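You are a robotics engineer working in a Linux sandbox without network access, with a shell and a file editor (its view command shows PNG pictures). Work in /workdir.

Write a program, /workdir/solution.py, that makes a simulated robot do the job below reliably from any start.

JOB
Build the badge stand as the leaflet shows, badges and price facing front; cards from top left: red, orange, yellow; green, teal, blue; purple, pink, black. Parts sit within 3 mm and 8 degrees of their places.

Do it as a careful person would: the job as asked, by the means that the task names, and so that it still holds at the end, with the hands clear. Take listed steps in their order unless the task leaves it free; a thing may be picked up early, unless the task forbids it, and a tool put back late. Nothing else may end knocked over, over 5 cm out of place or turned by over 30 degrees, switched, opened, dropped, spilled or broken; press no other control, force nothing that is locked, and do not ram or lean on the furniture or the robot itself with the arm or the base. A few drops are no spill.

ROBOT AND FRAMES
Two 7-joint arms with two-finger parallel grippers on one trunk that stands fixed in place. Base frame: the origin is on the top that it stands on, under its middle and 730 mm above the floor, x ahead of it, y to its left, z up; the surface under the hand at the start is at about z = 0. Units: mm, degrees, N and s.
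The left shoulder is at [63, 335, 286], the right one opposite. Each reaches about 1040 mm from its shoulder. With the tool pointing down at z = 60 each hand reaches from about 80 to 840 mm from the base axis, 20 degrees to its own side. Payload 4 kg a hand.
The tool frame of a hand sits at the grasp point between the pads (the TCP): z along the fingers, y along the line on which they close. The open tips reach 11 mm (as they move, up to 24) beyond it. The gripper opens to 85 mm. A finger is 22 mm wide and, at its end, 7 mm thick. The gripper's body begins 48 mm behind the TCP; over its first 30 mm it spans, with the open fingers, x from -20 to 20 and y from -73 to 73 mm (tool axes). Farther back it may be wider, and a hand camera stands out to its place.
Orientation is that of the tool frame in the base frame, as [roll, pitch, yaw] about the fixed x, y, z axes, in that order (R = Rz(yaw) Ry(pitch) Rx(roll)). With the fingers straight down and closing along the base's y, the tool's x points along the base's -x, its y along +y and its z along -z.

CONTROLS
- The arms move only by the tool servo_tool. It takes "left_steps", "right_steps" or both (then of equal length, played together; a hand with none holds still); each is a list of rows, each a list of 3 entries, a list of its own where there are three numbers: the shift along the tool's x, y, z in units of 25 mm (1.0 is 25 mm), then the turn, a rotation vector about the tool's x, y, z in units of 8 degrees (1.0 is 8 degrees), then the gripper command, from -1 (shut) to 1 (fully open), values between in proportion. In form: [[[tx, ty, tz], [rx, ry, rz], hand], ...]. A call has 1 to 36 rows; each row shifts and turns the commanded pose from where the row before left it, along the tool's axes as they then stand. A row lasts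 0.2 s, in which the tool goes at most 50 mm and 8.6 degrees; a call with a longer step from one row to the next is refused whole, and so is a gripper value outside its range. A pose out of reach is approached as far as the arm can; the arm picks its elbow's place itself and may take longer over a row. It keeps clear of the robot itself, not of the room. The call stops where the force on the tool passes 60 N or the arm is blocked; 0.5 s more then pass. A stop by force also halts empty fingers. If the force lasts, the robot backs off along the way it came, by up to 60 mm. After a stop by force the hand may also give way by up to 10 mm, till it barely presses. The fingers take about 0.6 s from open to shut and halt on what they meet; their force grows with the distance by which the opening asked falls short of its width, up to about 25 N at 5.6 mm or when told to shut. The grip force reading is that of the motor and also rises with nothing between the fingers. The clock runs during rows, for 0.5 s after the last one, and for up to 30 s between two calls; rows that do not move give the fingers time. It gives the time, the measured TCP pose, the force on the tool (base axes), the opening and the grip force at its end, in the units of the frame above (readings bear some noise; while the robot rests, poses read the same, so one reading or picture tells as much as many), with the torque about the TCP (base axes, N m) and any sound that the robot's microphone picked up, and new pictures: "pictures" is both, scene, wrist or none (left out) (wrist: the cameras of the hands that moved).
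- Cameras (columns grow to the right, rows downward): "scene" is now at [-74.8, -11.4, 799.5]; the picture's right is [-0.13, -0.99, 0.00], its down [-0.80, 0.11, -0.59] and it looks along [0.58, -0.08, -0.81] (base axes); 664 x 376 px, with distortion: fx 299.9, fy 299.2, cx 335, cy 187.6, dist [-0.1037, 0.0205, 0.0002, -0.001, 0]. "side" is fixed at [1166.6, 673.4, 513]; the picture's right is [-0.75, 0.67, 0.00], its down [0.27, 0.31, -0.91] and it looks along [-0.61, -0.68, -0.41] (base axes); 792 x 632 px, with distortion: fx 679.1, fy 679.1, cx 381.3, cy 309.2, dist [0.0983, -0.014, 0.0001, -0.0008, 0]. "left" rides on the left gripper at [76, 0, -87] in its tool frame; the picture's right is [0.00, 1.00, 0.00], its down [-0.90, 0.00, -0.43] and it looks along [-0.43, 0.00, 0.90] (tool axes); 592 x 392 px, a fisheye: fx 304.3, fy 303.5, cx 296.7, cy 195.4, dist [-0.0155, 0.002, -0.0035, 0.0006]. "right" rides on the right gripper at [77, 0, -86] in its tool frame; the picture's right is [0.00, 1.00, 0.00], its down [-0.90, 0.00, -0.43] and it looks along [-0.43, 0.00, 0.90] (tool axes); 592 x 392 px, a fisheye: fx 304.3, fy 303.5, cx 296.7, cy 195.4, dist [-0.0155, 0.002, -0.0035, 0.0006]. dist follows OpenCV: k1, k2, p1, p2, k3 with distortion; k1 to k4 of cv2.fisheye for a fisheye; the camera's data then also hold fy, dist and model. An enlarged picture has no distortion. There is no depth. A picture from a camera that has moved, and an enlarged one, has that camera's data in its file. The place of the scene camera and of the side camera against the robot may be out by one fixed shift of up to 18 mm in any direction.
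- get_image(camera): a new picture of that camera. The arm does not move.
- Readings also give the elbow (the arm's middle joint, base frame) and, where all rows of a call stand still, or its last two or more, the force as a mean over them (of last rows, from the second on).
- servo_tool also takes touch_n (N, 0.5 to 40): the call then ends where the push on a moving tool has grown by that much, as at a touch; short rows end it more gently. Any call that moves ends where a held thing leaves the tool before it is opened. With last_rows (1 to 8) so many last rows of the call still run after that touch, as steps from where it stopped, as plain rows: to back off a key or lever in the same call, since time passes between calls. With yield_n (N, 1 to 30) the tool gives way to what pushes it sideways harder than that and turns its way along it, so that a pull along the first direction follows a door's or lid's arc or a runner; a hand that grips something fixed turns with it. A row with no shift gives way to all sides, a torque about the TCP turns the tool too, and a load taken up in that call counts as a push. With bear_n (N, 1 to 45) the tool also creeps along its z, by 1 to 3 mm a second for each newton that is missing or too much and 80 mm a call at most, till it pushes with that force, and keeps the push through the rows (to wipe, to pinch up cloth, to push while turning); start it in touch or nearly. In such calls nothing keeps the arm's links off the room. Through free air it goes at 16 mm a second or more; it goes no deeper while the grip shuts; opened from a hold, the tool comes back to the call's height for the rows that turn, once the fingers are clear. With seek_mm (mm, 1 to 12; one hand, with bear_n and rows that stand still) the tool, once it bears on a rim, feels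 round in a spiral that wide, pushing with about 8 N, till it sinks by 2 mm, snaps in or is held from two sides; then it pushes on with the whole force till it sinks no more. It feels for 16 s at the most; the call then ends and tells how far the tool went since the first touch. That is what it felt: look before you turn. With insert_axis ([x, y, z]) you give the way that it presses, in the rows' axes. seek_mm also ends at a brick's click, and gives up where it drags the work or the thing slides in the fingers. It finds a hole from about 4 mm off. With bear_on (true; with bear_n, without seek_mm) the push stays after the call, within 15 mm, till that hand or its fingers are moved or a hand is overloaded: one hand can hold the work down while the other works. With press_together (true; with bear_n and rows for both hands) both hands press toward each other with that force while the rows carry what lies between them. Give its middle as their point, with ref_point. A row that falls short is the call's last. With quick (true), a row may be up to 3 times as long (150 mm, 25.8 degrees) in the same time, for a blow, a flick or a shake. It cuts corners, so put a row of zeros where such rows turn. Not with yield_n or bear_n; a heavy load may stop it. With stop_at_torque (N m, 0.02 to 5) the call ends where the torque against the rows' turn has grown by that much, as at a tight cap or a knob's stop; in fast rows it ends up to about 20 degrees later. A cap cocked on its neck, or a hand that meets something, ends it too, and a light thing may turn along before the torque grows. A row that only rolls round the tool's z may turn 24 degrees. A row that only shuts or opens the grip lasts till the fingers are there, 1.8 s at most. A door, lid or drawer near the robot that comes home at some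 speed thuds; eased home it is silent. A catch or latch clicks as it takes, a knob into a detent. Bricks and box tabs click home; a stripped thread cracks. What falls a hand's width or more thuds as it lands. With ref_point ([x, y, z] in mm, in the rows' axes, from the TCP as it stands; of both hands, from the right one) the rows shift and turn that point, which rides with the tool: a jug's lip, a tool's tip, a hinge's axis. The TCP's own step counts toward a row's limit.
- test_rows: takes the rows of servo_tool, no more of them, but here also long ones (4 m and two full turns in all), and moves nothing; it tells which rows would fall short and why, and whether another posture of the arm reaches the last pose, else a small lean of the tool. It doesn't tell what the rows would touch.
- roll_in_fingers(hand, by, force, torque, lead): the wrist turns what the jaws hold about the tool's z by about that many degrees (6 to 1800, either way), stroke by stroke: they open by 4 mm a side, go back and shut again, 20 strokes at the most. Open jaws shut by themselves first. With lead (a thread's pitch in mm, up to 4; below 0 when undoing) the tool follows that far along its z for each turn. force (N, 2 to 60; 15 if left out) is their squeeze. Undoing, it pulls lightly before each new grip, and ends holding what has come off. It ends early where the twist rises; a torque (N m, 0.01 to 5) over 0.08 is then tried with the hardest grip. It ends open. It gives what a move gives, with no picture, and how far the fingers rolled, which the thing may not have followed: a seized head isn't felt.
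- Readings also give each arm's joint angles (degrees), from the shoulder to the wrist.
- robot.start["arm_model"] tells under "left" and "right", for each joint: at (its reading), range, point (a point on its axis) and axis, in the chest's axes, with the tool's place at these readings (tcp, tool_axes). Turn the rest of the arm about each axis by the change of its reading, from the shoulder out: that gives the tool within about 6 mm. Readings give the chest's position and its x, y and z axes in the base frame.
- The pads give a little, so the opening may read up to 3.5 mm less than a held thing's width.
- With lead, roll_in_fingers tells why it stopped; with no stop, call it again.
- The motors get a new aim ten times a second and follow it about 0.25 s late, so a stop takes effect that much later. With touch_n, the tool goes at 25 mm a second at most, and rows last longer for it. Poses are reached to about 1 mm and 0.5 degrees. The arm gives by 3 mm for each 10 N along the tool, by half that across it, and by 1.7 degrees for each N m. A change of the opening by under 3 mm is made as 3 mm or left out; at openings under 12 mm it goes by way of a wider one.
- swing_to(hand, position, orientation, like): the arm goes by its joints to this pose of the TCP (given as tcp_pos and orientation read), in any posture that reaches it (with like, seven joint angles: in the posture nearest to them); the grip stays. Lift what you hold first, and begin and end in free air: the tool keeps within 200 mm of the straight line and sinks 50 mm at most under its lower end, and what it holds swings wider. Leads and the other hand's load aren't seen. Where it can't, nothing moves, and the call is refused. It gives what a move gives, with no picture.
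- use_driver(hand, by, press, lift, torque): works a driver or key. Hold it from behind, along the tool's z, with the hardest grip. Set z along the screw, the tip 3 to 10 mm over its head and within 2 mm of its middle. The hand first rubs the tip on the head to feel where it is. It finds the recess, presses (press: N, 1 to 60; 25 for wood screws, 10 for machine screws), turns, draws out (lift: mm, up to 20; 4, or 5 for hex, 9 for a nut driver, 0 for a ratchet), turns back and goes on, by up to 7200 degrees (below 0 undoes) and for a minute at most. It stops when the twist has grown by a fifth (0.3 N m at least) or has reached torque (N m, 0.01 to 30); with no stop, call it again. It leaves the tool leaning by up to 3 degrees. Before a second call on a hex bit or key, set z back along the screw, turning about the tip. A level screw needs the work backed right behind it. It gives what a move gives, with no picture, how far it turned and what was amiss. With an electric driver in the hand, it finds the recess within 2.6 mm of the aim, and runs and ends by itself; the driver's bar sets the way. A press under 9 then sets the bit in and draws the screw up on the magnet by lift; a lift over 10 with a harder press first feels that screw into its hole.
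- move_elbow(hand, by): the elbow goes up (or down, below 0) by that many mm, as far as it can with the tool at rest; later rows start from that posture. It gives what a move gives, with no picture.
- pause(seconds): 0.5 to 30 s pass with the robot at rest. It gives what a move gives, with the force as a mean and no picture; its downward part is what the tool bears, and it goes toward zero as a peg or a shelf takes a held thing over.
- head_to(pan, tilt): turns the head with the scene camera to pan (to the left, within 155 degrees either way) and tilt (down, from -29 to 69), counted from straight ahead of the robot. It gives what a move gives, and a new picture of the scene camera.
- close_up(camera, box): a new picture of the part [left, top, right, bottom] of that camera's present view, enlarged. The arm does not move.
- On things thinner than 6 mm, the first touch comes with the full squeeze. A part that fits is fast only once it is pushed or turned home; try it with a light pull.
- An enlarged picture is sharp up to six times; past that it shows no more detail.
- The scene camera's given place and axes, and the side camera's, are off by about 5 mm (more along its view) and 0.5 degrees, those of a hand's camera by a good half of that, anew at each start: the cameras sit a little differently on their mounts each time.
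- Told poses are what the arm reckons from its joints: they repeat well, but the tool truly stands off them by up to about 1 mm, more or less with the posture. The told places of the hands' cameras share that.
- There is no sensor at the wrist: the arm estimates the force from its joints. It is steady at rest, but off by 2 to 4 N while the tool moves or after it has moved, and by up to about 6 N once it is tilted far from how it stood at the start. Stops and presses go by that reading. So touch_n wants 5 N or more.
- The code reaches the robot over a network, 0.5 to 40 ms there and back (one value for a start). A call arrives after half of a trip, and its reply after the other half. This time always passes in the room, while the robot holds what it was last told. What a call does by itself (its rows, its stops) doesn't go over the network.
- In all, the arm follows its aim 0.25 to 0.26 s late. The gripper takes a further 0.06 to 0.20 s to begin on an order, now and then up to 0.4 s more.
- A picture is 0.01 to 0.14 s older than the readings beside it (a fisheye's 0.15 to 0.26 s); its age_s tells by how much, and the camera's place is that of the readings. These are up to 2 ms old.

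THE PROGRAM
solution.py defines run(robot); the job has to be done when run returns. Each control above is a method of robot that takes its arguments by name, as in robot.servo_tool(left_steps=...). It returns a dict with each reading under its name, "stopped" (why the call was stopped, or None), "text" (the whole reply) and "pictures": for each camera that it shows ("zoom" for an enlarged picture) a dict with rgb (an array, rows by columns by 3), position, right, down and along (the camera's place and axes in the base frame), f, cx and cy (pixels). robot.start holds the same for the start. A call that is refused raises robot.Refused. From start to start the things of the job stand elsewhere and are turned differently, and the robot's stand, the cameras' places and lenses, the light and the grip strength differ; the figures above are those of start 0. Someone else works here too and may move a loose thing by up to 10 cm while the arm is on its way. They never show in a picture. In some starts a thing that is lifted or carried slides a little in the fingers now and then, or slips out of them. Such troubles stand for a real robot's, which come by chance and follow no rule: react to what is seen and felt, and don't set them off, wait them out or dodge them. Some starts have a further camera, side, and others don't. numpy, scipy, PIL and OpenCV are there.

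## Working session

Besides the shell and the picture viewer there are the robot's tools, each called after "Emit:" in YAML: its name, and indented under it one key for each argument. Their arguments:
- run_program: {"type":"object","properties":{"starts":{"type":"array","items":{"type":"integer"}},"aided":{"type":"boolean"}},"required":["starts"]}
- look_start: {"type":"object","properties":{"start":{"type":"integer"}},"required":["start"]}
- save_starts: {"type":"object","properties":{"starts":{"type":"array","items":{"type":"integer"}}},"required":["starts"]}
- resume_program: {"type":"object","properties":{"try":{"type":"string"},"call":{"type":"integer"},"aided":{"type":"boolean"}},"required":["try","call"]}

Start 0 reads:
t: 0.0
left_tcp_pos: [523.1, 407.9, 322.4]
left_orientation: [-179.9, 0.0, -180.0]
left_ft_force: [0.1, 0.0, -0.1]
left_torque: [-0.02, -0.01, 0.01]
left_gripper_width: 85.2
left_finger_force: 0.0
left_joint angles: [28.4, 31.9, 67.2, 77.4, -29.3, 89.3, -144.3]
left_elbow: [265.0, 230.2, 639.9]
right_tcp_pos: [439.4, -135.0, 264.5]
right_orientation: [179.9, 0.0, 179.9]
right_ft_force: [0.3, 0.0, -0.1]
right_torque: [-0.01, 0.03, 0.0]
right_gripper_width: 85.2
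right_finger_force: 0.1
right_joint angles: [0.7, 22.7, -37.5, 91.4, 14.3, 70.8, 139.1]
right_elbow: [217.9, -335.0, 676.1]
chest position: [-0.1, 0.0, 285.7]
chest axes: [[1.0, -0.0002, 0.0], [0.0002, 1.0, 0.0], [0.0, 0.0, 1.0]]
head pan, tilt: [-7.6, 53.8]
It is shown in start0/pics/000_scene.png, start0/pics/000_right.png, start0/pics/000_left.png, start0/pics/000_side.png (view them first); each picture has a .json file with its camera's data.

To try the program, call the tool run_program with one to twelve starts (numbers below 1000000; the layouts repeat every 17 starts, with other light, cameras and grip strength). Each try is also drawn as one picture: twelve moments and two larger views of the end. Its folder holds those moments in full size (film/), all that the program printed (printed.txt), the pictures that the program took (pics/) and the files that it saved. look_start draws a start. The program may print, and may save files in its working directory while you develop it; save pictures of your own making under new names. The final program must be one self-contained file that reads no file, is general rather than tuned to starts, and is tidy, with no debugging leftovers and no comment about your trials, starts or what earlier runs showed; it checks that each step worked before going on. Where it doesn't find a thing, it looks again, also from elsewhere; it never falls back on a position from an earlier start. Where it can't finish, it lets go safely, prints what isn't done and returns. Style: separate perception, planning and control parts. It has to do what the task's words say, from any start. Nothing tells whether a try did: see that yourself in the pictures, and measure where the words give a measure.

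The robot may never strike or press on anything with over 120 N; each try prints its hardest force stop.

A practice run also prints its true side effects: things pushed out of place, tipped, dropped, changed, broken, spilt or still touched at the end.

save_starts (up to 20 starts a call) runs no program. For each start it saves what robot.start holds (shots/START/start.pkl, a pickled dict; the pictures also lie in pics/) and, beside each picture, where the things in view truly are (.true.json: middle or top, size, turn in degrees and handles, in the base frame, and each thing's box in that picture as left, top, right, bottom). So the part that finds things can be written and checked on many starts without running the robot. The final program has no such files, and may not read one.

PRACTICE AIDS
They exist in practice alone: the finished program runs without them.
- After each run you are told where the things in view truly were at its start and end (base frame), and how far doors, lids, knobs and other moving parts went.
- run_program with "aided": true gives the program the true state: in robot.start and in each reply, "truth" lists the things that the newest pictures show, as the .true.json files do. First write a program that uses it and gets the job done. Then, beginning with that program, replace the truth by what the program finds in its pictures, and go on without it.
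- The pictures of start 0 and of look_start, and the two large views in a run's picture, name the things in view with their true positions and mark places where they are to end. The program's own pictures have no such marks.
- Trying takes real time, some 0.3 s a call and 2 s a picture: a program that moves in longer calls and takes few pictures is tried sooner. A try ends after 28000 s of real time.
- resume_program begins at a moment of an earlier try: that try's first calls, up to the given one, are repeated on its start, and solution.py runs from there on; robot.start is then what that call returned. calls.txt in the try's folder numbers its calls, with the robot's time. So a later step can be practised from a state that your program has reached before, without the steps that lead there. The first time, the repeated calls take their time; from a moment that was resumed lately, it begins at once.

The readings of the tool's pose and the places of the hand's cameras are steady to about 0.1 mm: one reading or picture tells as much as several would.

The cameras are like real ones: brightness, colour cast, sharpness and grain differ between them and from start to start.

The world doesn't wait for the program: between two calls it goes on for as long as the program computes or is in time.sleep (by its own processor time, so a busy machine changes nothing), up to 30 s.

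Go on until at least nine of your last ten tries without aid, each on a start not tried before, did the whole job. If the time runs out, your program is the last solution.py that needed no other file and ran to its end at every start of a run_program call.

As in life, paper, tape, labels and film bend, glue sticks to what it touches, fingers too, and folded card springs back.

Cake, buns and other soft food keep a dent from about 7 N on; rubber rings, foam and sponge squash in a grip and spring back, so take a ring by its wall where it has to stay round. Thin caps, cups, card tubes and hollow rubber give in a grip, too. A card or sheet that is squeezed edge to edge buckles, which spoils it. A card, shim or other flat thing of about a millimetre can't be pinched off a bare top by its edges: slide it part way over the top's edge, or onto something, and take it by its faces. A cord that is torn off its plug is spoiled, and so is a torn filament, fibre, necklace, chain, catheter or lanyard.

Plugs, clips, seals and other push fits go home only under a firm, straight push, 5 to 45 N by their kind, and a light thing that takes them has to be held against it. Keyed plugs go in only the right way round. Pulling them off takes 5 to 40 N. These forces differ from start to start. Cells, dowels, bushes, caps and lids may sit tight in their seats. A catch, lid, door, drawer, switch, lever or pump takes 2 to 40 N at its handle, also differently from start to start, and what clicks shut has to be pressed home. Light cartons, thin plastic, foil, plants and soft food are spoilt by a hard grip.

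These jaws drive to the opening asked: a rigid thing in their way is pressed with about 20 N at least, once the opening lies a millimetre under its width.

```bash
cd /workdir; ls -laR . | head -50; nproc; free -g; python3 -c "import cv2, numpy, scipy; print(cv2.__version__, numpy.__version__, scipy.__version__)"
```

```text
.:
total 16
drwxr-xr-x  4 agent agent 4096 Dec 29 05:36 .
drwxr-xr-x 22 root  root  4096 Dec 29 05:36 ..
drwxr-xr-x  2 agent agent 4096 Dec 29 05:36 pics
drwxr-xr-x  3 agent agent 4096 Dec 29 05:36 start0

./pics:
total 8
drwxr-xr-x 2 agent agent 4096 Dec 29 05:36 .
drwxr-xr-x 4 agent agent 4096 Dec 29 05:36 ..

./start0:
total 12
drwxr-xr-x 3 agent agent 4096 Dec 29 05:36 .
drwxr-xr-x 4 agent agent 4096 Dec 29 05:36 ..
drwxr-xr-x 2 agent agent 4096 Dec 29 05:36 pics

./start0/pics:
total 1748
drwxr-xr-x 2 agent agent   4096 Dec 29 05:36 .
drwxr-xr-x 3 agent agent   4096 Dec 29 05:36 ..
-rw-r--r-- 1 agent agent    270 Jan  1  1970 000_left.json
-rw-r--r-- 1 agent agent 364573 Jan  1  1970 000_left.png
-rw-r--r-- 1 agent agent    268 Jan  1  1970 000_right.json
-rw-r--r-- 1 agent agent 354612 Jan  1  1970 000_right.png
-rw-r--r-- 1 agent agent    272 Jan  1  1970 000_scene.json
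-rw-r--r-- 1 agent agent 324453 Jan  1  1970 000_scene.png
-rw-r--r-- 1 agent agent    274 Jan  1  1970 000_side.json
-rw-r--r-- 1 agent agent 708903 Jan  1  1970 000_side.png
2
               total        used        free      shared  buff/cache   available
Mem:               3           0           3           0           0           3
Swap:              0           0           0
4.12.0 2.3.5 1.16.1
```

View /workdir/start0/pics/000_scene.png

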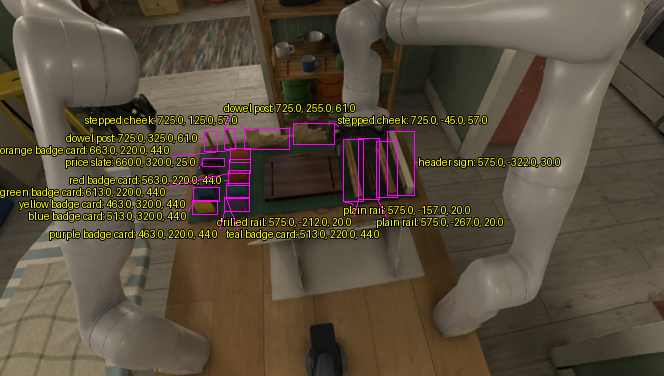

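View /workdir/start0/pics/000_right.png

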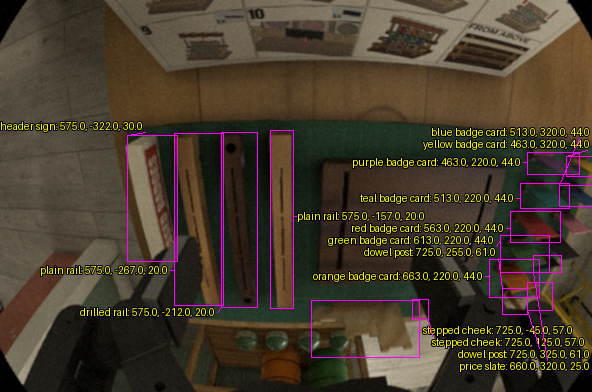

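View /workdir/start0/pics/000_left.png

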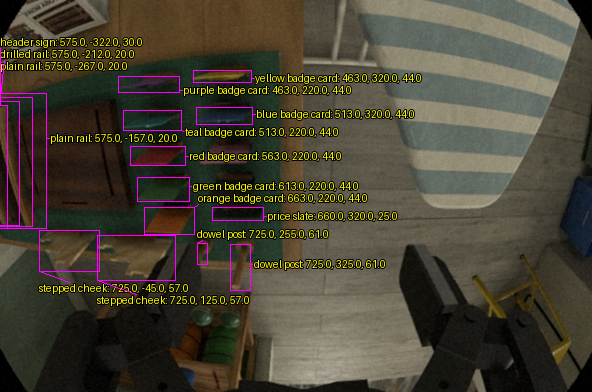

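View /workdir/start0/pics/000_side.png

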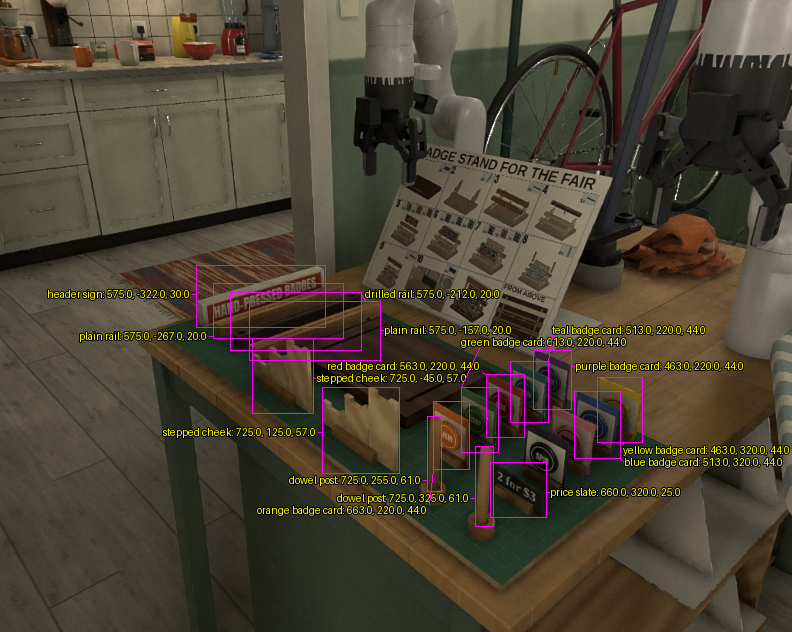

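Emit:
save_starts:
  starts: [0,1,2,3,4,5,6,7,8,9,10,11,12,13,14,15,16]

```text
shots/0: start.pkl, pics/000_scene.true.json, pics/000_right.true.json, pics/000_left.true.json, pics/000_side.true.json
shots/1: start.pkl, pics/000_scene.true.json, pics/000_right.true.json, pics/000_left.true.json, pics/000_side.true.json
shots/2: start.pkl, pics/000_scene.true.json, pics/000_right.true.json, pics/000_left.true.json, pics/000_side.true.json
shots/3: start.pkl, pics/000_scene.true.json, pics/000_right.true.json, pics/000_left.true.json, pics/000_side.true.json
shots/4: start.pkl, pics/000_scene.true.json, pics/000_right.true.json, pics/000_left.true.json, pics/000_side.true.json
shots/5: start.pkl, pics/000_scene.true.json, pics/000_right.true.json, pics/000_left.true.json, pics/000_side.true.json
shots/6: start.pkl, pics/000_scene.true.json, pics/000_right.true.json, pics/000_left.true.json, pics/000_side.true.json
shots/7: start.pkl, pics/000_scene.true.json, pics/000_right.true.json, pics/000_left.true.json, pics/000_side.true.json
shots/8: start.pkl, pics/000_scene.true.json, pics/000_right.true.json, pics/000_left.true.json, pics/000_side.true.json
shots/9: start.pkl, pics/000_scene.true.json, pics/000_right.true.json, pics/000_left.true.json, pics/000_side.true.json
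shots/10: start.pkl, pics/000_scene.true.json, pics/000_right.true.json, pics/000_left.true.json, pics/000_side.true.json
shots/11: start.pkl, pics/000_scene.true.json, pics/000_right.true.json, pics/000_left.true.json, pics/000_side.true.json
shots/12: start.pkl, pics/000_scene.true.json, pics/000_right.true.json, pics/000_left.true.json, pics/000_side.true.json
shots/13: start.pkl, pics/000_scene.true.json, pics/000_right.true.json, pics/000_left.true.json, pics/000_side.true.json
shots/14: start.pkl, pics/000_scene.true.json, pics/000_right.true.json, pics/000_left.true.json, pics/000_side.true.json
shots/15: start.pkl, pics/000_scene.true.json, pics/000_right.true.json, pics/000_left.true.json, pics/000_side.true.json
shots/16: start.pkl, pics/000_scene.true.json, pics/000_right.true.json, pics/000_left.true.json, pics/000_side.true.json
```

```bash
cd /workdir; cat start0/pics/*.json; ls -R shots | head -40
```

```text
{"position": [446.7, 408.8, 408.6], "right": [-0.0001, 1.0, -0.0027], "down": [0.9032, 0.0013, 0.4292], "along": [0.4292, -0.0024, -0.9032], "f": 304.3, "cx": 296.7, "cy": 195.4, "fy": 303.5, "dist": [-0.0155, 0.002, -0.0035, 0.0006], "model": "fisheye", "age_s": 0.243}{"position": [362.0, -134.0, 350.8], "right": [0.0016, 1.0, 0.0012], "down": [0.9031, -0.0021, 0.4295], "along": [0.4295, 0.0004, -0.9031], "f": 304.3, "cx": 296.7, "cy": 195.4, "fy": 303.5, "dist": [-0.0155, 0.002, -0.0035, 0.0006], "model": "fisheye", "age_s": 0.17}{"position": [-74.8, -11.4, 799.5], "right": [-0.133, -0.9911, 0.0], "down": [-0.8001, 0.1074, -0.5902], "along": [0.585, -0.0785, -0.8072], "f": 299.9, "cx": 335.0, "cy": 187.6, "fy": 299.2, "dist": [-0.1037, 0.0205, 0.0002, -0.001, 0], "model": "radial", "age_s": 0.117}{"position": [1166.6, 673.4, 513.0], "right": [-0.7455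, 0.6665, 0.0], "down": [0.2746, 0.3072, -0.9112], "along": [-0.6072, -0.6793, -0.4121], "f": 679.1, "cx": 381.3, "cy": 309.2, "fy": 679.1, "dist": [0.0983, -0.014, 0.0001, -0.0008, 0], "model": "radial", "age_s": 0.109}shots:
0
1
10
11
12
13
14
15
16
2
3
4
5
6
7
8
9

shots/0:
pics
start.pkl

shots/0/pics:
000_left.json
000_left.png
000_left.true.json
000_right.json
000_right.png
000_right.true.json
000_scene.json
000_scene.png
000_scene.true.json
000_side.json
000_side.png
000_side.true.json

shots/1:
pics
start.pkl
```

```bash
cd /workdir; cat shots/0/pics/000_side.true.json; echo; python3 -c "
import pickle
s=pickle.load(open('shots/0/start.pkl','rb'))
for k,v in s.items():
    if k=='pictures':
        for c,p in v.items(): print(c,{a:(b if a!='rgb' else b.shape) for a,b in p.items()})
    else: print(k,':',v)
"
```

```text
{"time_s": 0.0, "things": [{"name": "stepped cheek", "centre": [725.0, -45.0, 57.0], "size": [140.0, 6.0, 95.0], "yaw": 90.0, "tilt": 0, "foot_top_z": [9.0, 104.0], "box": [252, 338, 313, 413]}, {"name": "stepped cheek", "centre": [725.0, 125.0, 57.0], "size": [140.0, 6.0, 95.0], "yaw": 90.0, "tilt": 0, "foot_top_z": [9.0, 104.0], "box": [322, 387, 399, 473]}, {"name": "plain rail", "centre": [575.0, -157.0, 20.0], "size": [256.0, 22.0, 22.0], "yaw": 180.0, "tilt": 0, "foot_top_z": [9.0, 31.0], "box": [249, 301, 380, 360]}, {"name": "plain rail", "centre": [575.0, -267.0, 20.0], "size": [256.0, 22.0, 22.0], "yaw": 180.0, "tilt": 0, "foot_top_z": [9.0, 31.0], "box": [213, 283, 343, 338]}, {"name": "drilled rail", "centre": [575.0, -212.0, 20.0], "size": [256.0, 22.0, 22.0], "yaw": 180.0, "tilt": 0, "foot_top_z": [9.0, 31.0], "box": [230, 292, 361, 350]}, {"name": "dowel post", "centre": [725.0, 255.0, 61.0], "size": [12.0, 12.0, 104.0], "yaw": 90.0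, "tilt": 0, "foot_top_z": [9.0, 113.0], "box": [427, 416, 441, 491]}, {"name": "dowel post", "centre": [725.0, 325.0, 61.0], "size": [12.0, 12.0, 104.0], "yaw": 90.0, "tilt": 0, "foot_top_z": [9.0, 113.0], "box": [475, 446, 493, 526]}, {"name": "header sign", "centre": [575.0, -322.0, 30.0], "size": [256.0, 22.0, 42.0], "yaw": 180.0, "tilt": 0, "foot_top_z": [9.0, 51.0], "box": [196, 265, 325, 327]}, {"name": "price slate", "centre": [660.0, 320.0, 25.0], "size": [70.0, 3.0, 32.0], "yaw": 90.0, "tilt": 0, "foot_top_z": [9.0, 41.0], "box": [490, 462, 546, 517]}, {"name": "red badge card", "centre": [563.0, 220.0, 44.0], "size": [56.0, 6.0, 70.0], "yaw": 90.0, "tilt": 2, "foot_top_z": [9.0, 79.0], "box": [486, 374, 524, 437]}, {"name": "orange badge card", "centre": [663.0, 220.0, 44.0], "size": [56.0, 6.0, 70.0], "yaw": 90.0, "tilt": 2, "foot_top_z": [9.0, 79.0], "box": [433, 401, 469, 469]}, {"name": "yellow badge card", "centre": [463.0, 320.0, 44.0], "size": [56.0, 6.0, 70.0], "yaw": 90.0, "tilt": 2, "foot_top_z": [9.0, 79.0], "box": [597, 377, 642, 442]}, {"name": "green badge card", "centre": [613.0, 220.0, 44.0], "size": [56.0, 6.0, 70.0], "yaw": 90.0, "tilt": 2, "foot_top_z": [9.0, 79.0], "box": [461, 387, 498, 452]}, {"name": "teal badge card", "centre": [513.0, 220.0, 44.0], "size": [56.0, 6.0, 70.0], "yaw": 90.0, "tilt": 2, "foot_top_z": [9.0, 79.0], "box": [510, 361, 548, 422]}, {"name": "blue badge card", "centre": [513.0, 320.0, 44.0], "size": [56.0, 6.0, 70.0], "yaw": 90.0, "tilt": 2, "foot_top_z": [9.0, 79.0], "box": [574, 391, 620, 458]}, {"name": "purple badge card", "centre": [463.0, 220.0, 44.0], "size": [56.0, 6.0, 70.0], "yaw": 90.0, "tilt": 2, "foot_top_z": [9.0, 79.0], "box": [533, 350, 571, 409]}]}
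stopped : None
text : t: 0.0
left_tcp_pos: [523.1, 407.9, 322.4]
left_orientation: [-179.9, 0.0, -180.0]
left_ft_force: [0.1, 0.0, -0.1]
left_torque: [-0.02, -0.01, 0.01]
left_gripper_width: 85.2
left_finger_force: 0.0
left_joint angles: [28.4, 31.9, 67.2, 77.4, -29.3, 89.3, -144.3]
left_elbow: [265.0, 230.2, 639.9]
right_tcp_pos: [439.4, -135.0, 264.5]
right_orientation: [179.9, 0.0, 179.9]
right_ft_force: [0.3, 0.0, -0.1]
right_torque: [-0.01, 0.03, 0.0]
right_gripper_width: 85.2
right_finger_force: 0.1
right_joint angles: [0.7, 22.7, -37.5, 91.4, 14.3, 70.8, 139.1]
right_elbow: [217.9, -335.0, 676.1]
chest position: [-0.1, 0.0, 285.7]
chest axes: [[1.0, -0.0002, 0.0], [0.0002, 1.0, 0.0], [0.0, 0.0, 1.0]]
head pan, tilt: [-7.6, 53.8]
t : 0.0
left_tcp_pos : [523.1, 407.9, 322.4]
left_orientation : [-179.9, 0.0, -180.0]
left_ft_force : [0.1, 0.0, -0.1]
left_torque : [-0.02, -0.01, 0.01]
left_gripper_width : 85.2
left_finger_force : 0.0
left_joint angles : [28.4, 31.9, 67.2, 77.4, -29.3, 89.3, -144.3]
left_elbow : [265.0, 230.2, 639.9]
right_tcp_pos : [439.4, -135.0, 264.5]
right_orientation : [179.9, 0.0, 179.9]
right_ft_force : [0.3, 0.0, -0.1]
right_torque : [-0.01, 0.03, 0.0]
right_gripper_width : 85.2
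right_finger_force : 0.1
right_joint angles : [0.7, 22.7, -37.5, 91.4, 14.3, 70.8, 139.1]
right_elbow : [217.9, -335.0, 676.1]
chest position : [-0.1, 0.0, 285.7]
chest axes : [[1.0, -0.0002, 0.0], [0.0002, 1.0, 0.0], [0.0, 0.0, 1.0]]
head pan, tilt : [-7.6, 53.8]
scene {'position': array([-74.8, -11.4, 799.5]), 'right': array([-0.133 , -0.9911,  0.    ]), 'down': array([-0.8001,  0.1074, -0.5902]), 'along': array([ 0.585 , -0.0785, -0.8072]), 'f': 299.9, 'cx': 335.0, 'cy': 187.6, 'fy': 299.2, 'dist': array([-0.1037,  0.0205,  0.0002, -0.001 ,  0.    ]), 'model': 'radial', 'age_s': 0.117, 'rgb': (376, 664, 3)}
right {'position': array([ 362. , -134. ,  350.8]), 'right': array([0.0016, 1.    , 0.0012]), 'down': array([ 0.9031, -0.0021,  0.4295]), 'along': array([ 4.295e-01,  4.000e-04, -9.031e-01]), 'f': 304.3, 'cx': 296.7, 'cy': 195.4, 'fy': 303.5, 'dist': array([-0.0155,  0.002 , -0.0035,  0.0006]), 'model': 'fisheye', 'age_s': 0.17, 'rgb': (392, 592, 3)}
left {'position': array([446.7, 408.8, 408.6]), 'right': array([-1.0e-04,  1.0e+00, -2.7e-03]), 'down': array([0.9032, 0.0013, 0.4292]), 'along': array([ 0.4292, -0.0024, -0.9032]), 'f': 304.3, 'cx': 296.7, 'cy': 195.4, 'fy': 303.5, 'dist': array([-0.0155,  0.002 , -0.0035,  0.0006]), 'model': 'fisheye', 'age_s': 0.243, 'rgb': (392, 592, 3)}
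side {'position': array([1166.6,  673.4,  513. ]), 'right': array([-0.7455,  0.6665,  0.    ]), 'down': array([ 0.2746,  0.3072, -0.9112]), 'along': array([-0.6072, -0.6793, -0.4121]), 'f': 679.1, 'cx': 381.3, 'cy': 309.2, 'fy': 679.1, 'dist': array([ 0.0983, -0.014 ,  0.0001, -0.0008,  0.    ]), 'model': 'radial', 'age_s': 0.109, 'rgb': (632, 792, 3)}
arm_model : {'left': {'at': [28.36, 31.94, 67.17, 77.37, -29.28, 89.27, -144.28], 'range': [[-175.0, 175.0], [-126.0, 126.0], [-175.0, 175.0], [2.0, 145.0], [-175.0, 175.0], [-117.0, 117.0], [-175.0, 175.0]], 'point': [[60.0, 330.0, -128.3], [62.6, 334.7, 0.0], [163.5, 287.5, 178.6], [264.7, 230.1, 354.0], [437.1, 347.2, 347.8], [523.1, 409.0, 346.3], [523.1, 408.4, 178.8]], 'axis': [[0.0, 0.0, -1.0], [0.4749, 0.88, 0.0], [0.4655, -0.2512, 0.8486], [-0.504, 0.7129, 0.4875], [0.8117, 0.5839, -0.0147], [-0.584, 0.8118, -0.0016], [-0.0007, -0.0025, -1.0]], 'slides': [False, False, False, False, False, False, False], 'tcp': [523.0, 408.0, 36.8], 'tool_axes': [[-1.0, -0.0003, 0.0007], [-0.0003, 1.0, -0.0025], [-0.0007, -0.0025, -1.0]]}, 'right': {'at': [0.68, 22.66, -37.52, 91.42, 14.3, 70.79, 139.12], 'range': [[-175.0, 175.0], [-126.0, 126.0], [-175.0, 175.0], [2.0, 145.0], [-175.0, 175.0], [-117.0, 117.0], [-175.0, 175.0]], 'point': [[60.0, -330.0, -128.3], [60.1, -335.4, 0.0], [141.2, -340.8, 194.2], [218.6, -334.8, 389.8], [363.9, -201.1, 322.9], [439.6, -135.6, 288.1], [439.4, -135.2, 120.7]], 'axis': [[0.0, 0.0, 1.0], [-0.0118, 0.9999, 0.0], [-0.3852, -0.0046, -0.9228], [-0.5713, 0.7865, 0.2346], [-0.715, -0.6173, 0.3283], [-0.6532, 0.7572, 0.0012], [0.0002, -0.0014, 1.0]], 'slides': [False, False, False, False, False, False, False], 'tcp': [439.4, -135.0, -21.4], 'tool_axes': [[-1.0, 0.0016, 0.0002], [0.0016, 1.0, 0.0014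], [-0.0002, 0.0014, -1.0]]}}
```

View /workdir/shots/0/pics/000_side.png

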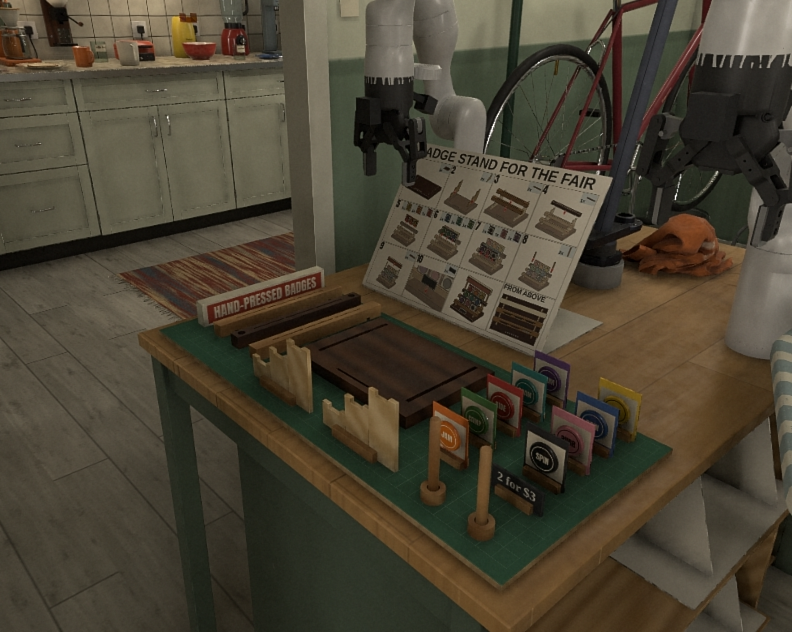

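```bash
cd /workdir; cat > /tmp/l.py <<'E'
import json,glob,pickle
for s in range(17):
    T={}
    for f in glob.glob(f'shots/{s}/pics/*.true.json'):
        for t in json.load(open(f))['things']:
            T[(t['name'],tuple(t['centre']))]=t
    st=pickle.load(open(f'shots/{s}/start.pkl','rb'))
    print('---',s,st['left_tcp_pos'],st['left_orientation'],st['right_tcp_pos'],st['right_orientation'],st['head pan, tilt'],st['chest position'],list(st['pictures']))
    print('; '.join(f"{k[0].replace(' badge card','')} {k[1]} y{t['yaw']}" for k,t in sorted(T.items())))
E
python3 /tmp/l.py
cat > solution.py <<'E'
import numpy as np
def run(robot):
    r=robot.close_up(camera="side",box=[355,130,625,360])
    for b in ([385,155,515,255],[480,165,610,265],[365,215,495,315],[460,250,590,350]):
        r=robot.close_up(camera="side",box=b)
        print(r['text'])
        print({k:(v if k!='rgb' else v.shape) for k,v in r['pictures']['zoom'].items()})
    for b in ([180,255,400,390],[290,300,510,440],[240,330,420,480],[400,340,660,550]):
        r=robot.close_up(camera="side",box=b)
E
```

```text
--- 0 [523.1, 407.9, 322.4] [-179.9, 0.0, -180.0] [439.4, -135.0, 264.5] [179.9, 0.0, 179.9] [-7.6, 53.8] [-0.1, 0.0, 285.7] ['scene', 'right', 'left', 'side']
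blue (513.0, 320.0, 44.0) y90.0; dowel post (725.0, 255.0, 61.0) y90.0; dowel post (725.0, 325.0, 61.0) y90.0; drilled rail (575.0, -212.0, 20.0) y180.0; green (613.0, 220.0, 44.0) y90.0; header sign (575.0, -322.0, 30.0) y180.0; orange (663.0, 220.0, 44.0) y90.0; plain rail (575.0, -267.0, 20.0) y180.0; plain rail (575.0, -157.0, 20.0) y180.0; price slate (660.0, 320.0, 25.0) y90.0; purple (463.0, 220.0, 44.0) y90.0; red (563.0, 220.0, 44.0) y90.0; stepped cheek (725.0, -45.0, 57.0) y90.0; stepped cheek (725.0, 125.0, 57.0) y90.0; teal (513.0, 220.0, 44.0) y90.0; yellow (463.0, 320.0, 44.0) y90.0
--- 1 [454.9, 297.5, 257.0] [-180.0, 0.0, -179.9] [448.4, -103.8, 294.2] [-180.0, 0.1, 179.9] [-3.9, 44.0] [0.0, 0.2, 285.7] ['scene', 'right', 'left', 'side']
blue (513.0, 320.0, 44.0) y90.0; dowel post (725.0, 255.0, 61.0) y90.0; dowel post (725.0, 325.0, 61.0) y90.0; drilled rail (575.0, -212.0, 20.0) y180.0; green (613.0, 220.0, 44.0) y90.0; header sign (575.0, -322.0, 30.0) y180.0; orange (663.0, 220.0, 44.0) y90.0; plain rail (575.0, -267.0, 20.0) y180.0; plain rail (575.0, -157.0, 20.0) y180.0; price slate (660.0, 320.0, 25.0) y90.0; purple (463.0, 220.0, 44.0) y90.0; red (563.0, 220.0, 44.0) y90.0; stepped cheek (725.0, -45.0, 57.0) y90.0; stepped cheek (725.0, 125.0, 57.0) y90.0; teal (513.0, 220.0, 44.0) y90.0; yellow (463.0, 320.0, 44.0) y90.0
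--- 2 [472.1, 269.3, 257.9] [180.0, 0.0, -180.0] [371.4, -56.5, 343.9] [180.0, 0.0, -179.9] [-13.2, 55.4] [-0.0, 0.0, 285.7] ['scene', 'right', 'left', 'side']
blue (513.0, 320.0, 44.0) y90.0; dowel post (725.0, 255.0, 61.0) y90.0; dowel post (725.0, 325.0, 61.0) y90.0; drilled rail (575.0, -212.0, 20.0) y180.0; green (613.0, 220.0, 44.0) y90.0; header sign (575.0, -322.0, 30.0) y180.0; orange (663.0, 220.0, 44.0) y90.0; plain rail (575.0, -267.0, 20.0) y180.0; plain rail (575.0, -157.0, 20.0) y180.0; price slate (660.0, 320.0, 25.0) y90.0; purple (463.0, 220.0, 44.0) y90.0; red (563.0, 220.0, 44.0) y90.0; stepped cheek (725.0, -45.0, 57.0) y90.0; stepped cheek (725.0, 125.0, 57.0) y90.0; teal (513.0, 220.0, 44.0) y90.0; yellow (463.0, 320.0, 44.0) y90.0
--- 3 [396.0, 235.0, 291.8] [-179.9, 0.1, -179.9] [453.7, -76.1, 292.7] [-180.0, 0.0, 179.9] [-8.3, 56.4] [0.0, -0.1, 285.8] ['scene', 'right', 'left', 'side']
blue (513.0, 320.0, 44.0) y90.0; dowel post (725.0, 255.0, 61.0) y90.0; dowel post (725.0, 325.0, 61.0) y90.0; drilled rail (575.0, -212.0, 20.0) y180.0; green (613.0, 220.0, 44.0) y90.0; header sign (575.0, -322.0, 30.0) y180.0; orange (663.0, 220.0, 44.0) y90.0; plain rail (575.0, -267.0, 20.0) y180.0; plain rail (575.0, -157.0, 20.0) y180.0; price slate (660.0, 320.0, 25.0) y90.0; purple (463.0, 220.0, 44.0) y90.0; red (563.0, 220.0, 44.0) y90.0; stepped cheek (725.0, -45.0, 57.0) y90.0; stepped cheek (725.0, 125.0, 57.0) y90.0; teal (513.0, 220.0, 44.0) y90.0; yellow (463.0, 320.0, 44.0) y90.0
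--- 4 [436.9, 323.9, 255.5] [180.0, 0.0, -179.9] [456.0, -61.0, 270.5] [-180.0, 0.0, -180.0] [-9.3, 54.5] [-0.0, 0.1, 285.9] ['scene', 'right', 'left', 'side']
blue (513.0, 320.0, 44.0) y90.0; dowel post (725.0, 255.0, 61.0) y90.0; dowel post (725.0, 325.0, 61.0) y90.0; drilled rail (575.0, -212.0, 20.0) y180.0; green (613.0, 220.0, 44.0) y90.0; header sign (639.0, -325.0, 30.0) y7.0; orange (663.0, 220.0, 44.0) y90.0; plain rail (575.0, -267.0, 20.0) y180.0; plain rail (575.0, -157.0, 20.0) y180.0; price slate (660.0, 320.0, 25.0) y90.0; purple (463.0, 220.0, 44.0) y90.0; red (563.0, 220.0, 44.0) y90.0; stepped cheek (725.0, -45.0, 57.0) y90.0; stepped cheek (725.0, 125.0, 57.0) y90.0; teal (513.0, 220.0, 44.0) y90.0; yellow (463.0, 320.0, 44.0) y90.0
--- 5 [366.5, 278.9, 342.3] [179.8, 0.1, 179.9] [448.9, -98.4, 321.8] [179.9, 0.0, -180.0] [0.7, 49.0] [-0.1, -0.0, 285.9] ['scene', 'right', 'left', 'side']
blue (513.0, 320.0, 44.0) y90.0; dowel post (725.0, 255.0, 61.0) y90.0; dowel post (725.0, 325.0, 61.0) y90.0; drilled rail (575.0, -212.0, 20.0) y180.0; green (613.0, 220.0, 44.0) y90.0; header sign (575.0, -322.0, 30.0) y180.0; orange (663.0, 220.0, 44.0) y90.0; plain rail (575.0, -267.0, 20.0) y180.0; plain rail (575.0, -157.0, 20.0) y180.0; price slate (660.0, 320.0, 25.0) y90.0; purple (463.0, 220.0, 44.0) y90.0; red (563.0, 220.0, 44.0) y90.0; stepped cheek (725.0, -45.0, 57.0) y90.0; stepped cheek (725.0, 125.0, 57.0) y90.0; teal (513.0, 220.0, 44.0) y90.0; yellow (463.0, 320.0, 44.0) y90.0
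--- 6 [443.4, 313.6, 287.6] [-179.9, 0.0, 179.9] [372.3, -53.2, 358.0] [179.9, -0.1, -180.0] [6.9, 49.7] [0.2, 0.1, 285.9] ['scene', 'right', 'left', 'side']
blue (513.0, 320.0, 44.0) y90.0; dowel post (725.0, 255.0, 61.0) y90.0; dowel post (725.0, 325.0, 61.0) y90.0; drilled rail (575.0, -212.0, 20.0) y180.0; green (613.0, 220.0, 44.0) y90.0; header sign (575.0, -322.0, 30.0) y180.0; orange (663.0, 220.0, 44.0) y90.0; plain rail (575.0, -267.0, 20.0) y180.0; plain rail (575.0, -157.0, 20.0) y180.0; price slate (660.0, 320.0, 25.0) y90.0; purple (463.0, 220.0, 44.0) y90.0; red (563.0, 220.0, 44.0) y90.0; stepped cheek (725.0, -45.0, 57.0) y90.0; stepped cheek (725.0, 125.0, 57.0) y90.0; teal (513.0, 220.0, 44.0) y90.0; yellow (463.0, 320.0, 44.0) y90.0
--- 7 [466.6, 278.3, 261.8] [179.9, 0.0, -180.0] [445.9, -112.1, 306.6] [-180.0, 0.0, 179.9] [-2.5, 50.5] [-0.0, 0.1, 285.8] ['scene', 'right', 'left', 'side']
blue (513.0, 320.0, 44.0) y90.0; dowel post (725.0, 255.0, 61.0) y90.0; dowel post (725.0, 325.0, 61.0) y90.0; drilled rail (575.0, -212.0, 20.0) y180.0; green (613.0, 220.0, 44.0) y90.0; header sign (575.0, -322.0, 30.0) y180.0; orange (663.0, 220.0, 44.0) y90.0; plain rail (448.0, 48.0, 20.0) y89.0; plain rail (612.0, -264.0, 20.0) y4.0; price slate (660.0, 320.0, 25.0) y90.0; purple (463.0, 220.0, 44.0) y90.0; red (563.0, 220.0, 44.0) y90.0; stepped cheek (725.0, -45.0, 57.0) y90.0; stepped cheek (725.0, 125.0, 57.0) y90.0; teal (513.0, 220.0, 44.0) y90.0; yellow (463.0, 320.0, 44.0) y90.0
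--- 8 [445.2, 311.9, 291.6] [180.0, 0.1, -180.0] [443.6, -121.3, 281.6] [179.9, 0.0, 179.9] [-0.6, 54.9] [0.1, 0.0, 285.8] ['scene', 'right', 'left', 'side']
blue (513.0, 320.0, 44.0) y90.0; dowel post (725.0, 255.0, 61.0) y90.0; dowel post (725.0, 325.0, 61.0) y90.0; drilled rail (575.0, -212.0, 20.0) y180.0; green (613.0, 220.0, 44.0) y90.0; header sign (575.0, -322.0, 30.0) y180.0; orange (663.0, 220.0, 44.0) y90.0; plain rail (575.0, -267.0, 20.0) y180.0; plain rail (575.0, -157.0, 20.0) y180.0; price slate (660.0, 320.0, 25.0) y90.0; purple (463.0, 220.0, 44.0) y90.0; red (563.0, 220.0, 44.0) y90.0; stepped cheek (725.0, -45.0, 57.0) y90.0; stepped cheek (725.0, 125.0, 57.0) y90.0; teal (513.0, 220.0, 44.0) y90.0; yellow (463.0, 320.0, 44.0) y90.0
--- 9 [405.4, 216.7, 309.1] [-180.0, 0.0, 179.9] [454.7, -65.1, 253.1] [-180.0, 0.0, -179.9] [-9.9, 49.9] [0.0, -0.2, 285.8] ['scene', 'right', 'left', 'side']
blue (513.0, 320.0, 44.0) y90.0; dowel post (725.0, 255.0, 61.0) y90.0; dowel post (725.0, 325.0, 61.0) y90.0; drilled rail (575.0, -212.0, 20.0) y180.0; green (613.0, 220.0, 44.0) y90.0; header sign (640.0, -322.0, 30.0) y176.0; orange (663.0, 220.0, 44.0) y90.0; plain rail (575.0, -267.0, 20.0) y180.0; plain rail (575.0, -157.0, 20.0) y180.0; price slate (660.0, 320.0, 25.0) y90.0; purple (463.0, 220.0, 44.0) y90.0; red (563.0, 220.0, 44.0) y90.0; stepped cheek (725.0, -45.0, 57.0) y90.0; stepped cheek (725.0, 125.0, 57.0) y90.0; teal (513.0, 220.0, 44.0) y90.0; yellow (463.0, 320.0, 44.0) y90.0
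--- 10 [345.4, 708.9, 276.4] [-180.0, 0.0, 179.9] [372.5, -53.7, 313.9] [179.9, 0.0, 180.0] [-1.3, 49.3] [-0.2, -0.1, 285.8] ['scene', 'right', 'left', 'side']
blue (513.0, 320.0, 44.0) y90.0; dowel post (725.0, 255.0, 61.0) y90.0; dowel post (725.0, 325.0, 61.0) y90.0; drilled rail (575.0, -212.0, 20.0) y180.0; green (613.0, 220.0, 44.0) y90.0; header sign (575.0, -322.0, 30.0) y180.0; orange (663.0, 220.0, 44.0) y90.0; plain rail (575.0, -267.0, 20.0) y180.0; plain rail (575.0, -157.0, 20.0) y180.0; price slate (660.0, 320.0, 25.0) y90.0; purple (463.0, 220.0, 44.0) y90.0; red (563.0, 220.0, 44.0) y90.0; stepped cheek (725.0, -45.0, 57.0) y90.0; stepped cheek (725.0, 125.0, 57.0) y90.0; teal (513.0, 220.0, 44.0) y90.0; yellow (463.0, 320.0, 44.0) y90.0
--- 11 [378.3, 261.7, 344.5] [-180.0, 0.1, -180.0] [445.2, -115.5, 335.1] [180.0, 0.0, 179.9] [1.5, 49.3] [-0.0, -0.0, 285.7] ['scene', 'right', 'left', 'side']
blue (513.0, 320.0, 44.0) y90.0; dowel post (725.0, 255.0, 61.0) y90.0; dowel post (725.0, 325.0, 61.0) y90.0; drilled rail (575.0, -212.0, 20.0) y180.0; green (613.0, 220.0, 44.0) y90.0; header sign (593.0, -353.0, 30.0) y-177.0; orange (663.0, 220.0, 44.0) y90.0; plain rail (575.0, -267.0, 20.0) y180.0; plain rail (575.0, -157.0, 20.0) y180.0; price slate (660.0, 320.0, 25.0) y90.0; purple (463.0, 220.0, 44.0) y90.0; red (563.0, 220.0, 44.0) y90.0; stepped cheek (725.0, -45.0, 57.0) y90.0; stepped cheek (725.0, 125.0, 57.0) y90.0; teal (513.0, 220.0, 44.0) y90.0; yellow (463.0, 320.0, 44.0) y90.0
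--- 12 [481.5, 252.6, 287.8] [-180.0, 0.0, 180.0] [451.2, -89.1, 294.0] [180.0, 0.0, 179.9] [0.5, 49.0] [-0.2, 0.1, 285.9] ['scene', 'right', 'left', 'side']
blue (513.0, 320.0, 44.0) y90.0; dowel post (725.0, 255.0, 61.0) y90.0; dowel post (725.0, 325.0, 61.0) y90.0; drilled rail (575.0, -212.0, 20.0) y180.0; green (613.0, 220.0, 44.0) y90.0; header sign (575.0, -322.0, 30.0) y180.0; orange (663.0, 220.0, 44.0) y90.0; plain rail (575.0, -267.0, 20.0) y180.0; plain rail (575.0, -157.0, 20.0) y180.0; price slate (660.0, 320.0, 25.0) y90.0; purple (463.0, 220.0, 44.0) y90.0; red (563.0, 220.0, 44.0) y90.0; stepped cheek (725.0, -45.0, 57.0) y90.0; stepped cheek (725.0, 125.0, 57.0) y90.0; teal (513.0, 220.0, 44.0) y90.0; yellow (463.0, 320.0, 44.0) y90.0
--- 13 [494.5, 349.6, 276.2] [179.9, 0.0, 179.9] [371.7, -61.9, 317.1] [180.0, 0.2, 180.0] [-6.8, 55.9] [-0.1, 0.1, 285.8] ['scene', 'right', 'left', 'side']
blue (513.0, 320.0, 44.0) y90.0; dowel post (725.0, 255.0, 61.0) y90.0; dowel post (725.0, 325.0, 61.0) y90.0; drilled rail (575.0, -212.0, 20.0) y180.0; green (613.0, 220.0, 44.0) y90.0; header sign (761.0, -144.0, 30.0) y91.0; orange (663.0, 220.0, 44.0) y90.0; plain rail (575.0, -267.0, 20.0) y180.0; plain rail (575.0, -157.0, 20.0) y180.0; price slate (660.0, 320.0, 25.0) y90.0; purple (463.0, 220.0, 44.0) y90.0; red (563.0, 220.0, 44.0) y90.0; stepped cheek (725.0, -45.0, 57.0) y90.0; stepped cheek (725.0, 125.0, 57.0) y90.0; teal (513.0, 220.0, 44.0) y90.0; yellow (463.0, 320.0, 44.0) y90.0
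--- 14 [405.6, 216.3, 294.4] [180.0, -0.1, -180.0] [442.6, -126.4, 280.0] [-180.0, 0.0, 179.9] [0.5, 52.3] [0.1, -0.0, 285.7] ['scene', 'right', 'left', 'side']
blue (463.0, 320.0, 44.0) y90.0; dowel post (675.0, 255.0, 61.0) y90.0; dowel post (675.0, 325.0, 61.0) y90.0; drilled rail (525.0, -212.0, 20.0) y180.0; green (563.0, 220.0, 44.0) y90.0; header sign (487.0, -352.0, 30.0) y0.0; orange (613.0, 220.0, 44.0) y90.0; plain rail (548.0, -253.0, 20.0) y-178.0; plain rail (568.0, -155.0, 20.0) y-178.0; price slate (610.0, 320.0, 25.0) y90.0; purple (413.0, 220.0, 44.0) y90.0; red (513.0, 220.0, 44.0) y90.0; stepped cheek (675.0, -45.0, 57.0) y90.0; stepped cheek (675.0, 125.0, 57.0) y90.0; teal (463.0, 220.0, 44.0) y90.0; yellow (413.0, 320.0, 44.0) y90.0
--- 15 [347.1, 704.7, 293.2] [180.0, 0.0, 180.0] [451.6, -88.3, 258.2] [-180.0, 0.0, 180.0] [-16.5, 53.4] [-0.1, 0.1, 285.8] ['scene', 'right', 'left', 'side']
blue (563.0, 320.0, 44.0) y90.0; dowel post (775.0, 255.0, 61.0) y90.0; dowel post (775.0, 325.0, 61.0) y90.0; drilled rail (625.0, -212.0, 20.0) y180.0; green (663.0, 220.0, 44.0) y90.0; header sign (625.0, -322.0, 30.0) y180.0; orange (713.0, 220.0, 44.0) y90.0; plain rail (625.0, -267.0, 20.0) y180.0; plain rail (710.0, -366.0, 11.0) y0.0; price slate (710.0, 320.0, 25.0) y90.0; purple (513.0, 220.0, 44.0) y90.0; red (613.0, 220.0, 44.0) y90.0; stepped cheek (775.0, -45.0, 57.0) y90.0; stepped cheek (775.0, 125.0, 57.0) y90.0; teal (563.0, 220.0, 44.0) y90.0; yellow (513.0, 320.0, 44.0) y90.0
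--- 16 [466.6, 279.2, 309.1] [-180.0, 0.1, -180.0] [440.9, -130.5, 290.3] [180.0, 0.0, -180.0] [7.0, 51.8] [0.1, -0.2, 285.8] ['scene', 'right', 'left', 'side']
blue (513.0, 320.0, 44.0) y90.0; dowel post (725.0, 255.0, 61.0) y90.0; dowel post (725.0, 325.0, 61.0) y90.0; drilled rail (575.0, -212.0, 20.0) y180.0; green (613.0, 220.0, 44.0) y90.0; header sign (575.0, -322.0, 30.0) y180.0; orange (663.0, 220.0, 44.0) y90.0; plain rail (575.0, -157.0, 20.0) y180.0; plain rail (626.0, -263.0, 20.0) y-7.0; price slate (660.0, 320.0, 25.0) y90.0; purple (463.0, 220.0, 44.0) y90.0; red (563.0, 220.0, 44.0) y90.0; stepped cheek (725.0, -45.0, 57.0) y90.0; stepped cheek (725.0, 125.0, 57.0) y90.0; teal (513.0, 220.0, 44.0) y90.0; yellow (463.0, 320.0, 44.0) y90.0
```

Emit:
run_program:
  starts: [0]
  aided: true

```text
start 0: the program ran to its end; ended at 0 s after 9 calls; force stops 0; side effects: none; picture: runs/002_start0/film.png
truly, at the start (base frame, mm): stepped cheek middle [725.0, -45.0, 57.0], turned 90.0 degrees; stepped cheek middle [725.0, 125.0, 57.0], turned 90.0 degrees; plain rail middle [575.0, -157.0, 20.0], turned 180.0 degrees; plain rail middle [575.0, -267.0, 20.0], turned 180.0 degrees; drilled rail middle [575.0, -212.0, 20.0], turned 180.0 degrees; dowel post middle [725.0, 255.0, 61.0], turned 90.0 degrees; dowel post middle [725.0, 325.0, 61.0], turned 90.0 degrees; header sign middle [575.0, -322.0, 30.0], turned 180.0 degrees; price slate middle [660.0, 320.0, 25.0], turned 90.0 degrees; red badge card middle [563.0, 220.0, 44.0], turned 90.0 degrees; orange badge card middle [663.0, 220.0, 44.0], turned 90.0 degrees; yellow badge card middle [463.0, 320.0, 44.0], turned 90.0 degrees; green badge card middle [613.0, 220.0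, 44.0], turned 90.0 degrees; teal badge card middle [513.0, 220.0, 44.0], turned 90.0 degrees; blue badge card middle [513.0, 320.0, 44.0], turned 90.0 degrees; purple badge card middle [463.0, 220.0, 44.0], turned 90.0 degrees
truly, at the end (base frame, mm): stepped cheek middle [725.0, -45.0, 57.0], turned 90.0 degrees; stepped cheek middle [725.0, 125.0, 57.0], turned 90.0 degrees; plain rail middle [575.0, -157.0, 20.0], turned 180.0 degrees; plain rail middle [575.0, -267.0, 20.0], turned 180.0 degrees; drilled rail middle [575.0, -212.0, 20.0], turned 180.0 degrees; dowel post middle [725.0, 255.0, 61.0], turned 90.0 degrees; dowel post middle [725.0, 325.0, 61.0], turned 90.0 degrees; header sign middle [575.0, -322.0, 30.0], turned 180.0 degrees; price slate middle [660.0, 320.0, 25.0], turned 90.0 degrees; red badge card middle [563.0, 220.0, 44.0], turned 90.0 degrees; orange badge card middle [663.0, 220.0, 44.0], turned 90.0 degrees; yellow badge card middle [463.0, 320.0, 44.0], turned 90.0 degrees; green badge card middle [613.0, 220.0, 44.0], turned 90.0 degrees; teal badge card middle [513.0, 220.0, 44.0], turned 90.0 degrees; blue badge card middle [513.0, 320.0, 44.0], turned 90.0 degrees; purple badge card middle [463.0, 220.0, 44.0], turned 90.0 degrees
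6.12 times; it has an f, cx and cy of its own
{'position': array([1166.6,  673.4,  513. ]), 'right': array([-0.7455,  0.6665,  0.    ]), 'down': array([ 0.2746,  0.3072, -0.9112]), 'along': array([-0.6072, -0.6793, -0.4121]), 'f': 4154.8, 'cx': -22.9, 'cy': 950.5, 'age_s': 0.12, 'rgb': (632, 792, 3)}
6.18 times; it has an f, cx and cy of its own
{'position': array([1166.6,  673.4,  513. ]), 'right': array([-0.7455,  0.6665,  0.    ]), 'down': array([ 0.2746,  0.3072, -0.9112]), 'along': array([-0.6072, -0.6793, -0.4121]), 'f': 4194.0, 'cx': -606.1, 'cy': 893.9, 'age_s': 0.116, 'rgb': (632, 792, 3)}
6.10 times; it has an f, cx and cy of its own
{'position': array([1166.6,  673.4,  513. ]), 'right': array([-0.7455,  0.6665,  0.    ]), 'down': array([ 0.2746,  0.3072, -0.9112]), 'along': array([-0.6072, -0.6793, -0.4121]), 'f': 4144.4, 'cx': 99.5, 'cy': 585.1, 'age_s': 0.103, 'rgb': (632, 792, 3)}
6.17 times; it has an f, cx and cy of its own
{'position': array([1166.6,  673.4,  513. ]), 'right': array([-0.7455,  0.6665,  0.    ]), 'down': array([ 0.2746,  0.3072, -0.9112]), 'along': array([-0.6072, -0.6793, -0.4121]), 'f': 4188.7, 'cx': -484.8, 'cy': 372.8, 'age_s': 0.1, 'rgb': (632, 792, 3)}
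```

```bash
cd /workdir; ls -R runs | head -60; cat runs/002_start0/calls.txt
```

```text
runs:
002_start0

runs/002_start0:
calls.txt
film
film.png
pics
printed.txt
solution.py

runs/002_start0/film:
00_0s.png
01_0s.png
02_0s.png
03_0s.png
04_0s.png
05_0s.png
06_0s.png
07_0s.png
08_0s.png
09_0s.png
10_0s.png
11_0s.png

runs/002_start0/pics:
000_left.json
000_left.png
000_right.json
000_right.png
000_scene.json
000_scene.png
000_side.json
000_side.png
001_zoom.json
001_zoom.png
002_zoom.json
002_zoom.png
003_zoom.json
003_zoom.png
004_zoom.json
004_zoom.png
005_zoom.json
005_zoom.png
006_zoom.json
006_zoom.png
007_zoom.json
007_zoom.png
008_zoom.json
008_zoom.png
009_zoom.json
009_zoom.png
1 0.1 s close_up
2 0.1 s close_up
3 0.1 s close_up
4 0.2 s close_up
5 0.2 s close_up
6 0.2 s close_up
7 0.2 s close_up
8 0.3 s close_up
9 0.3 s close_up
```

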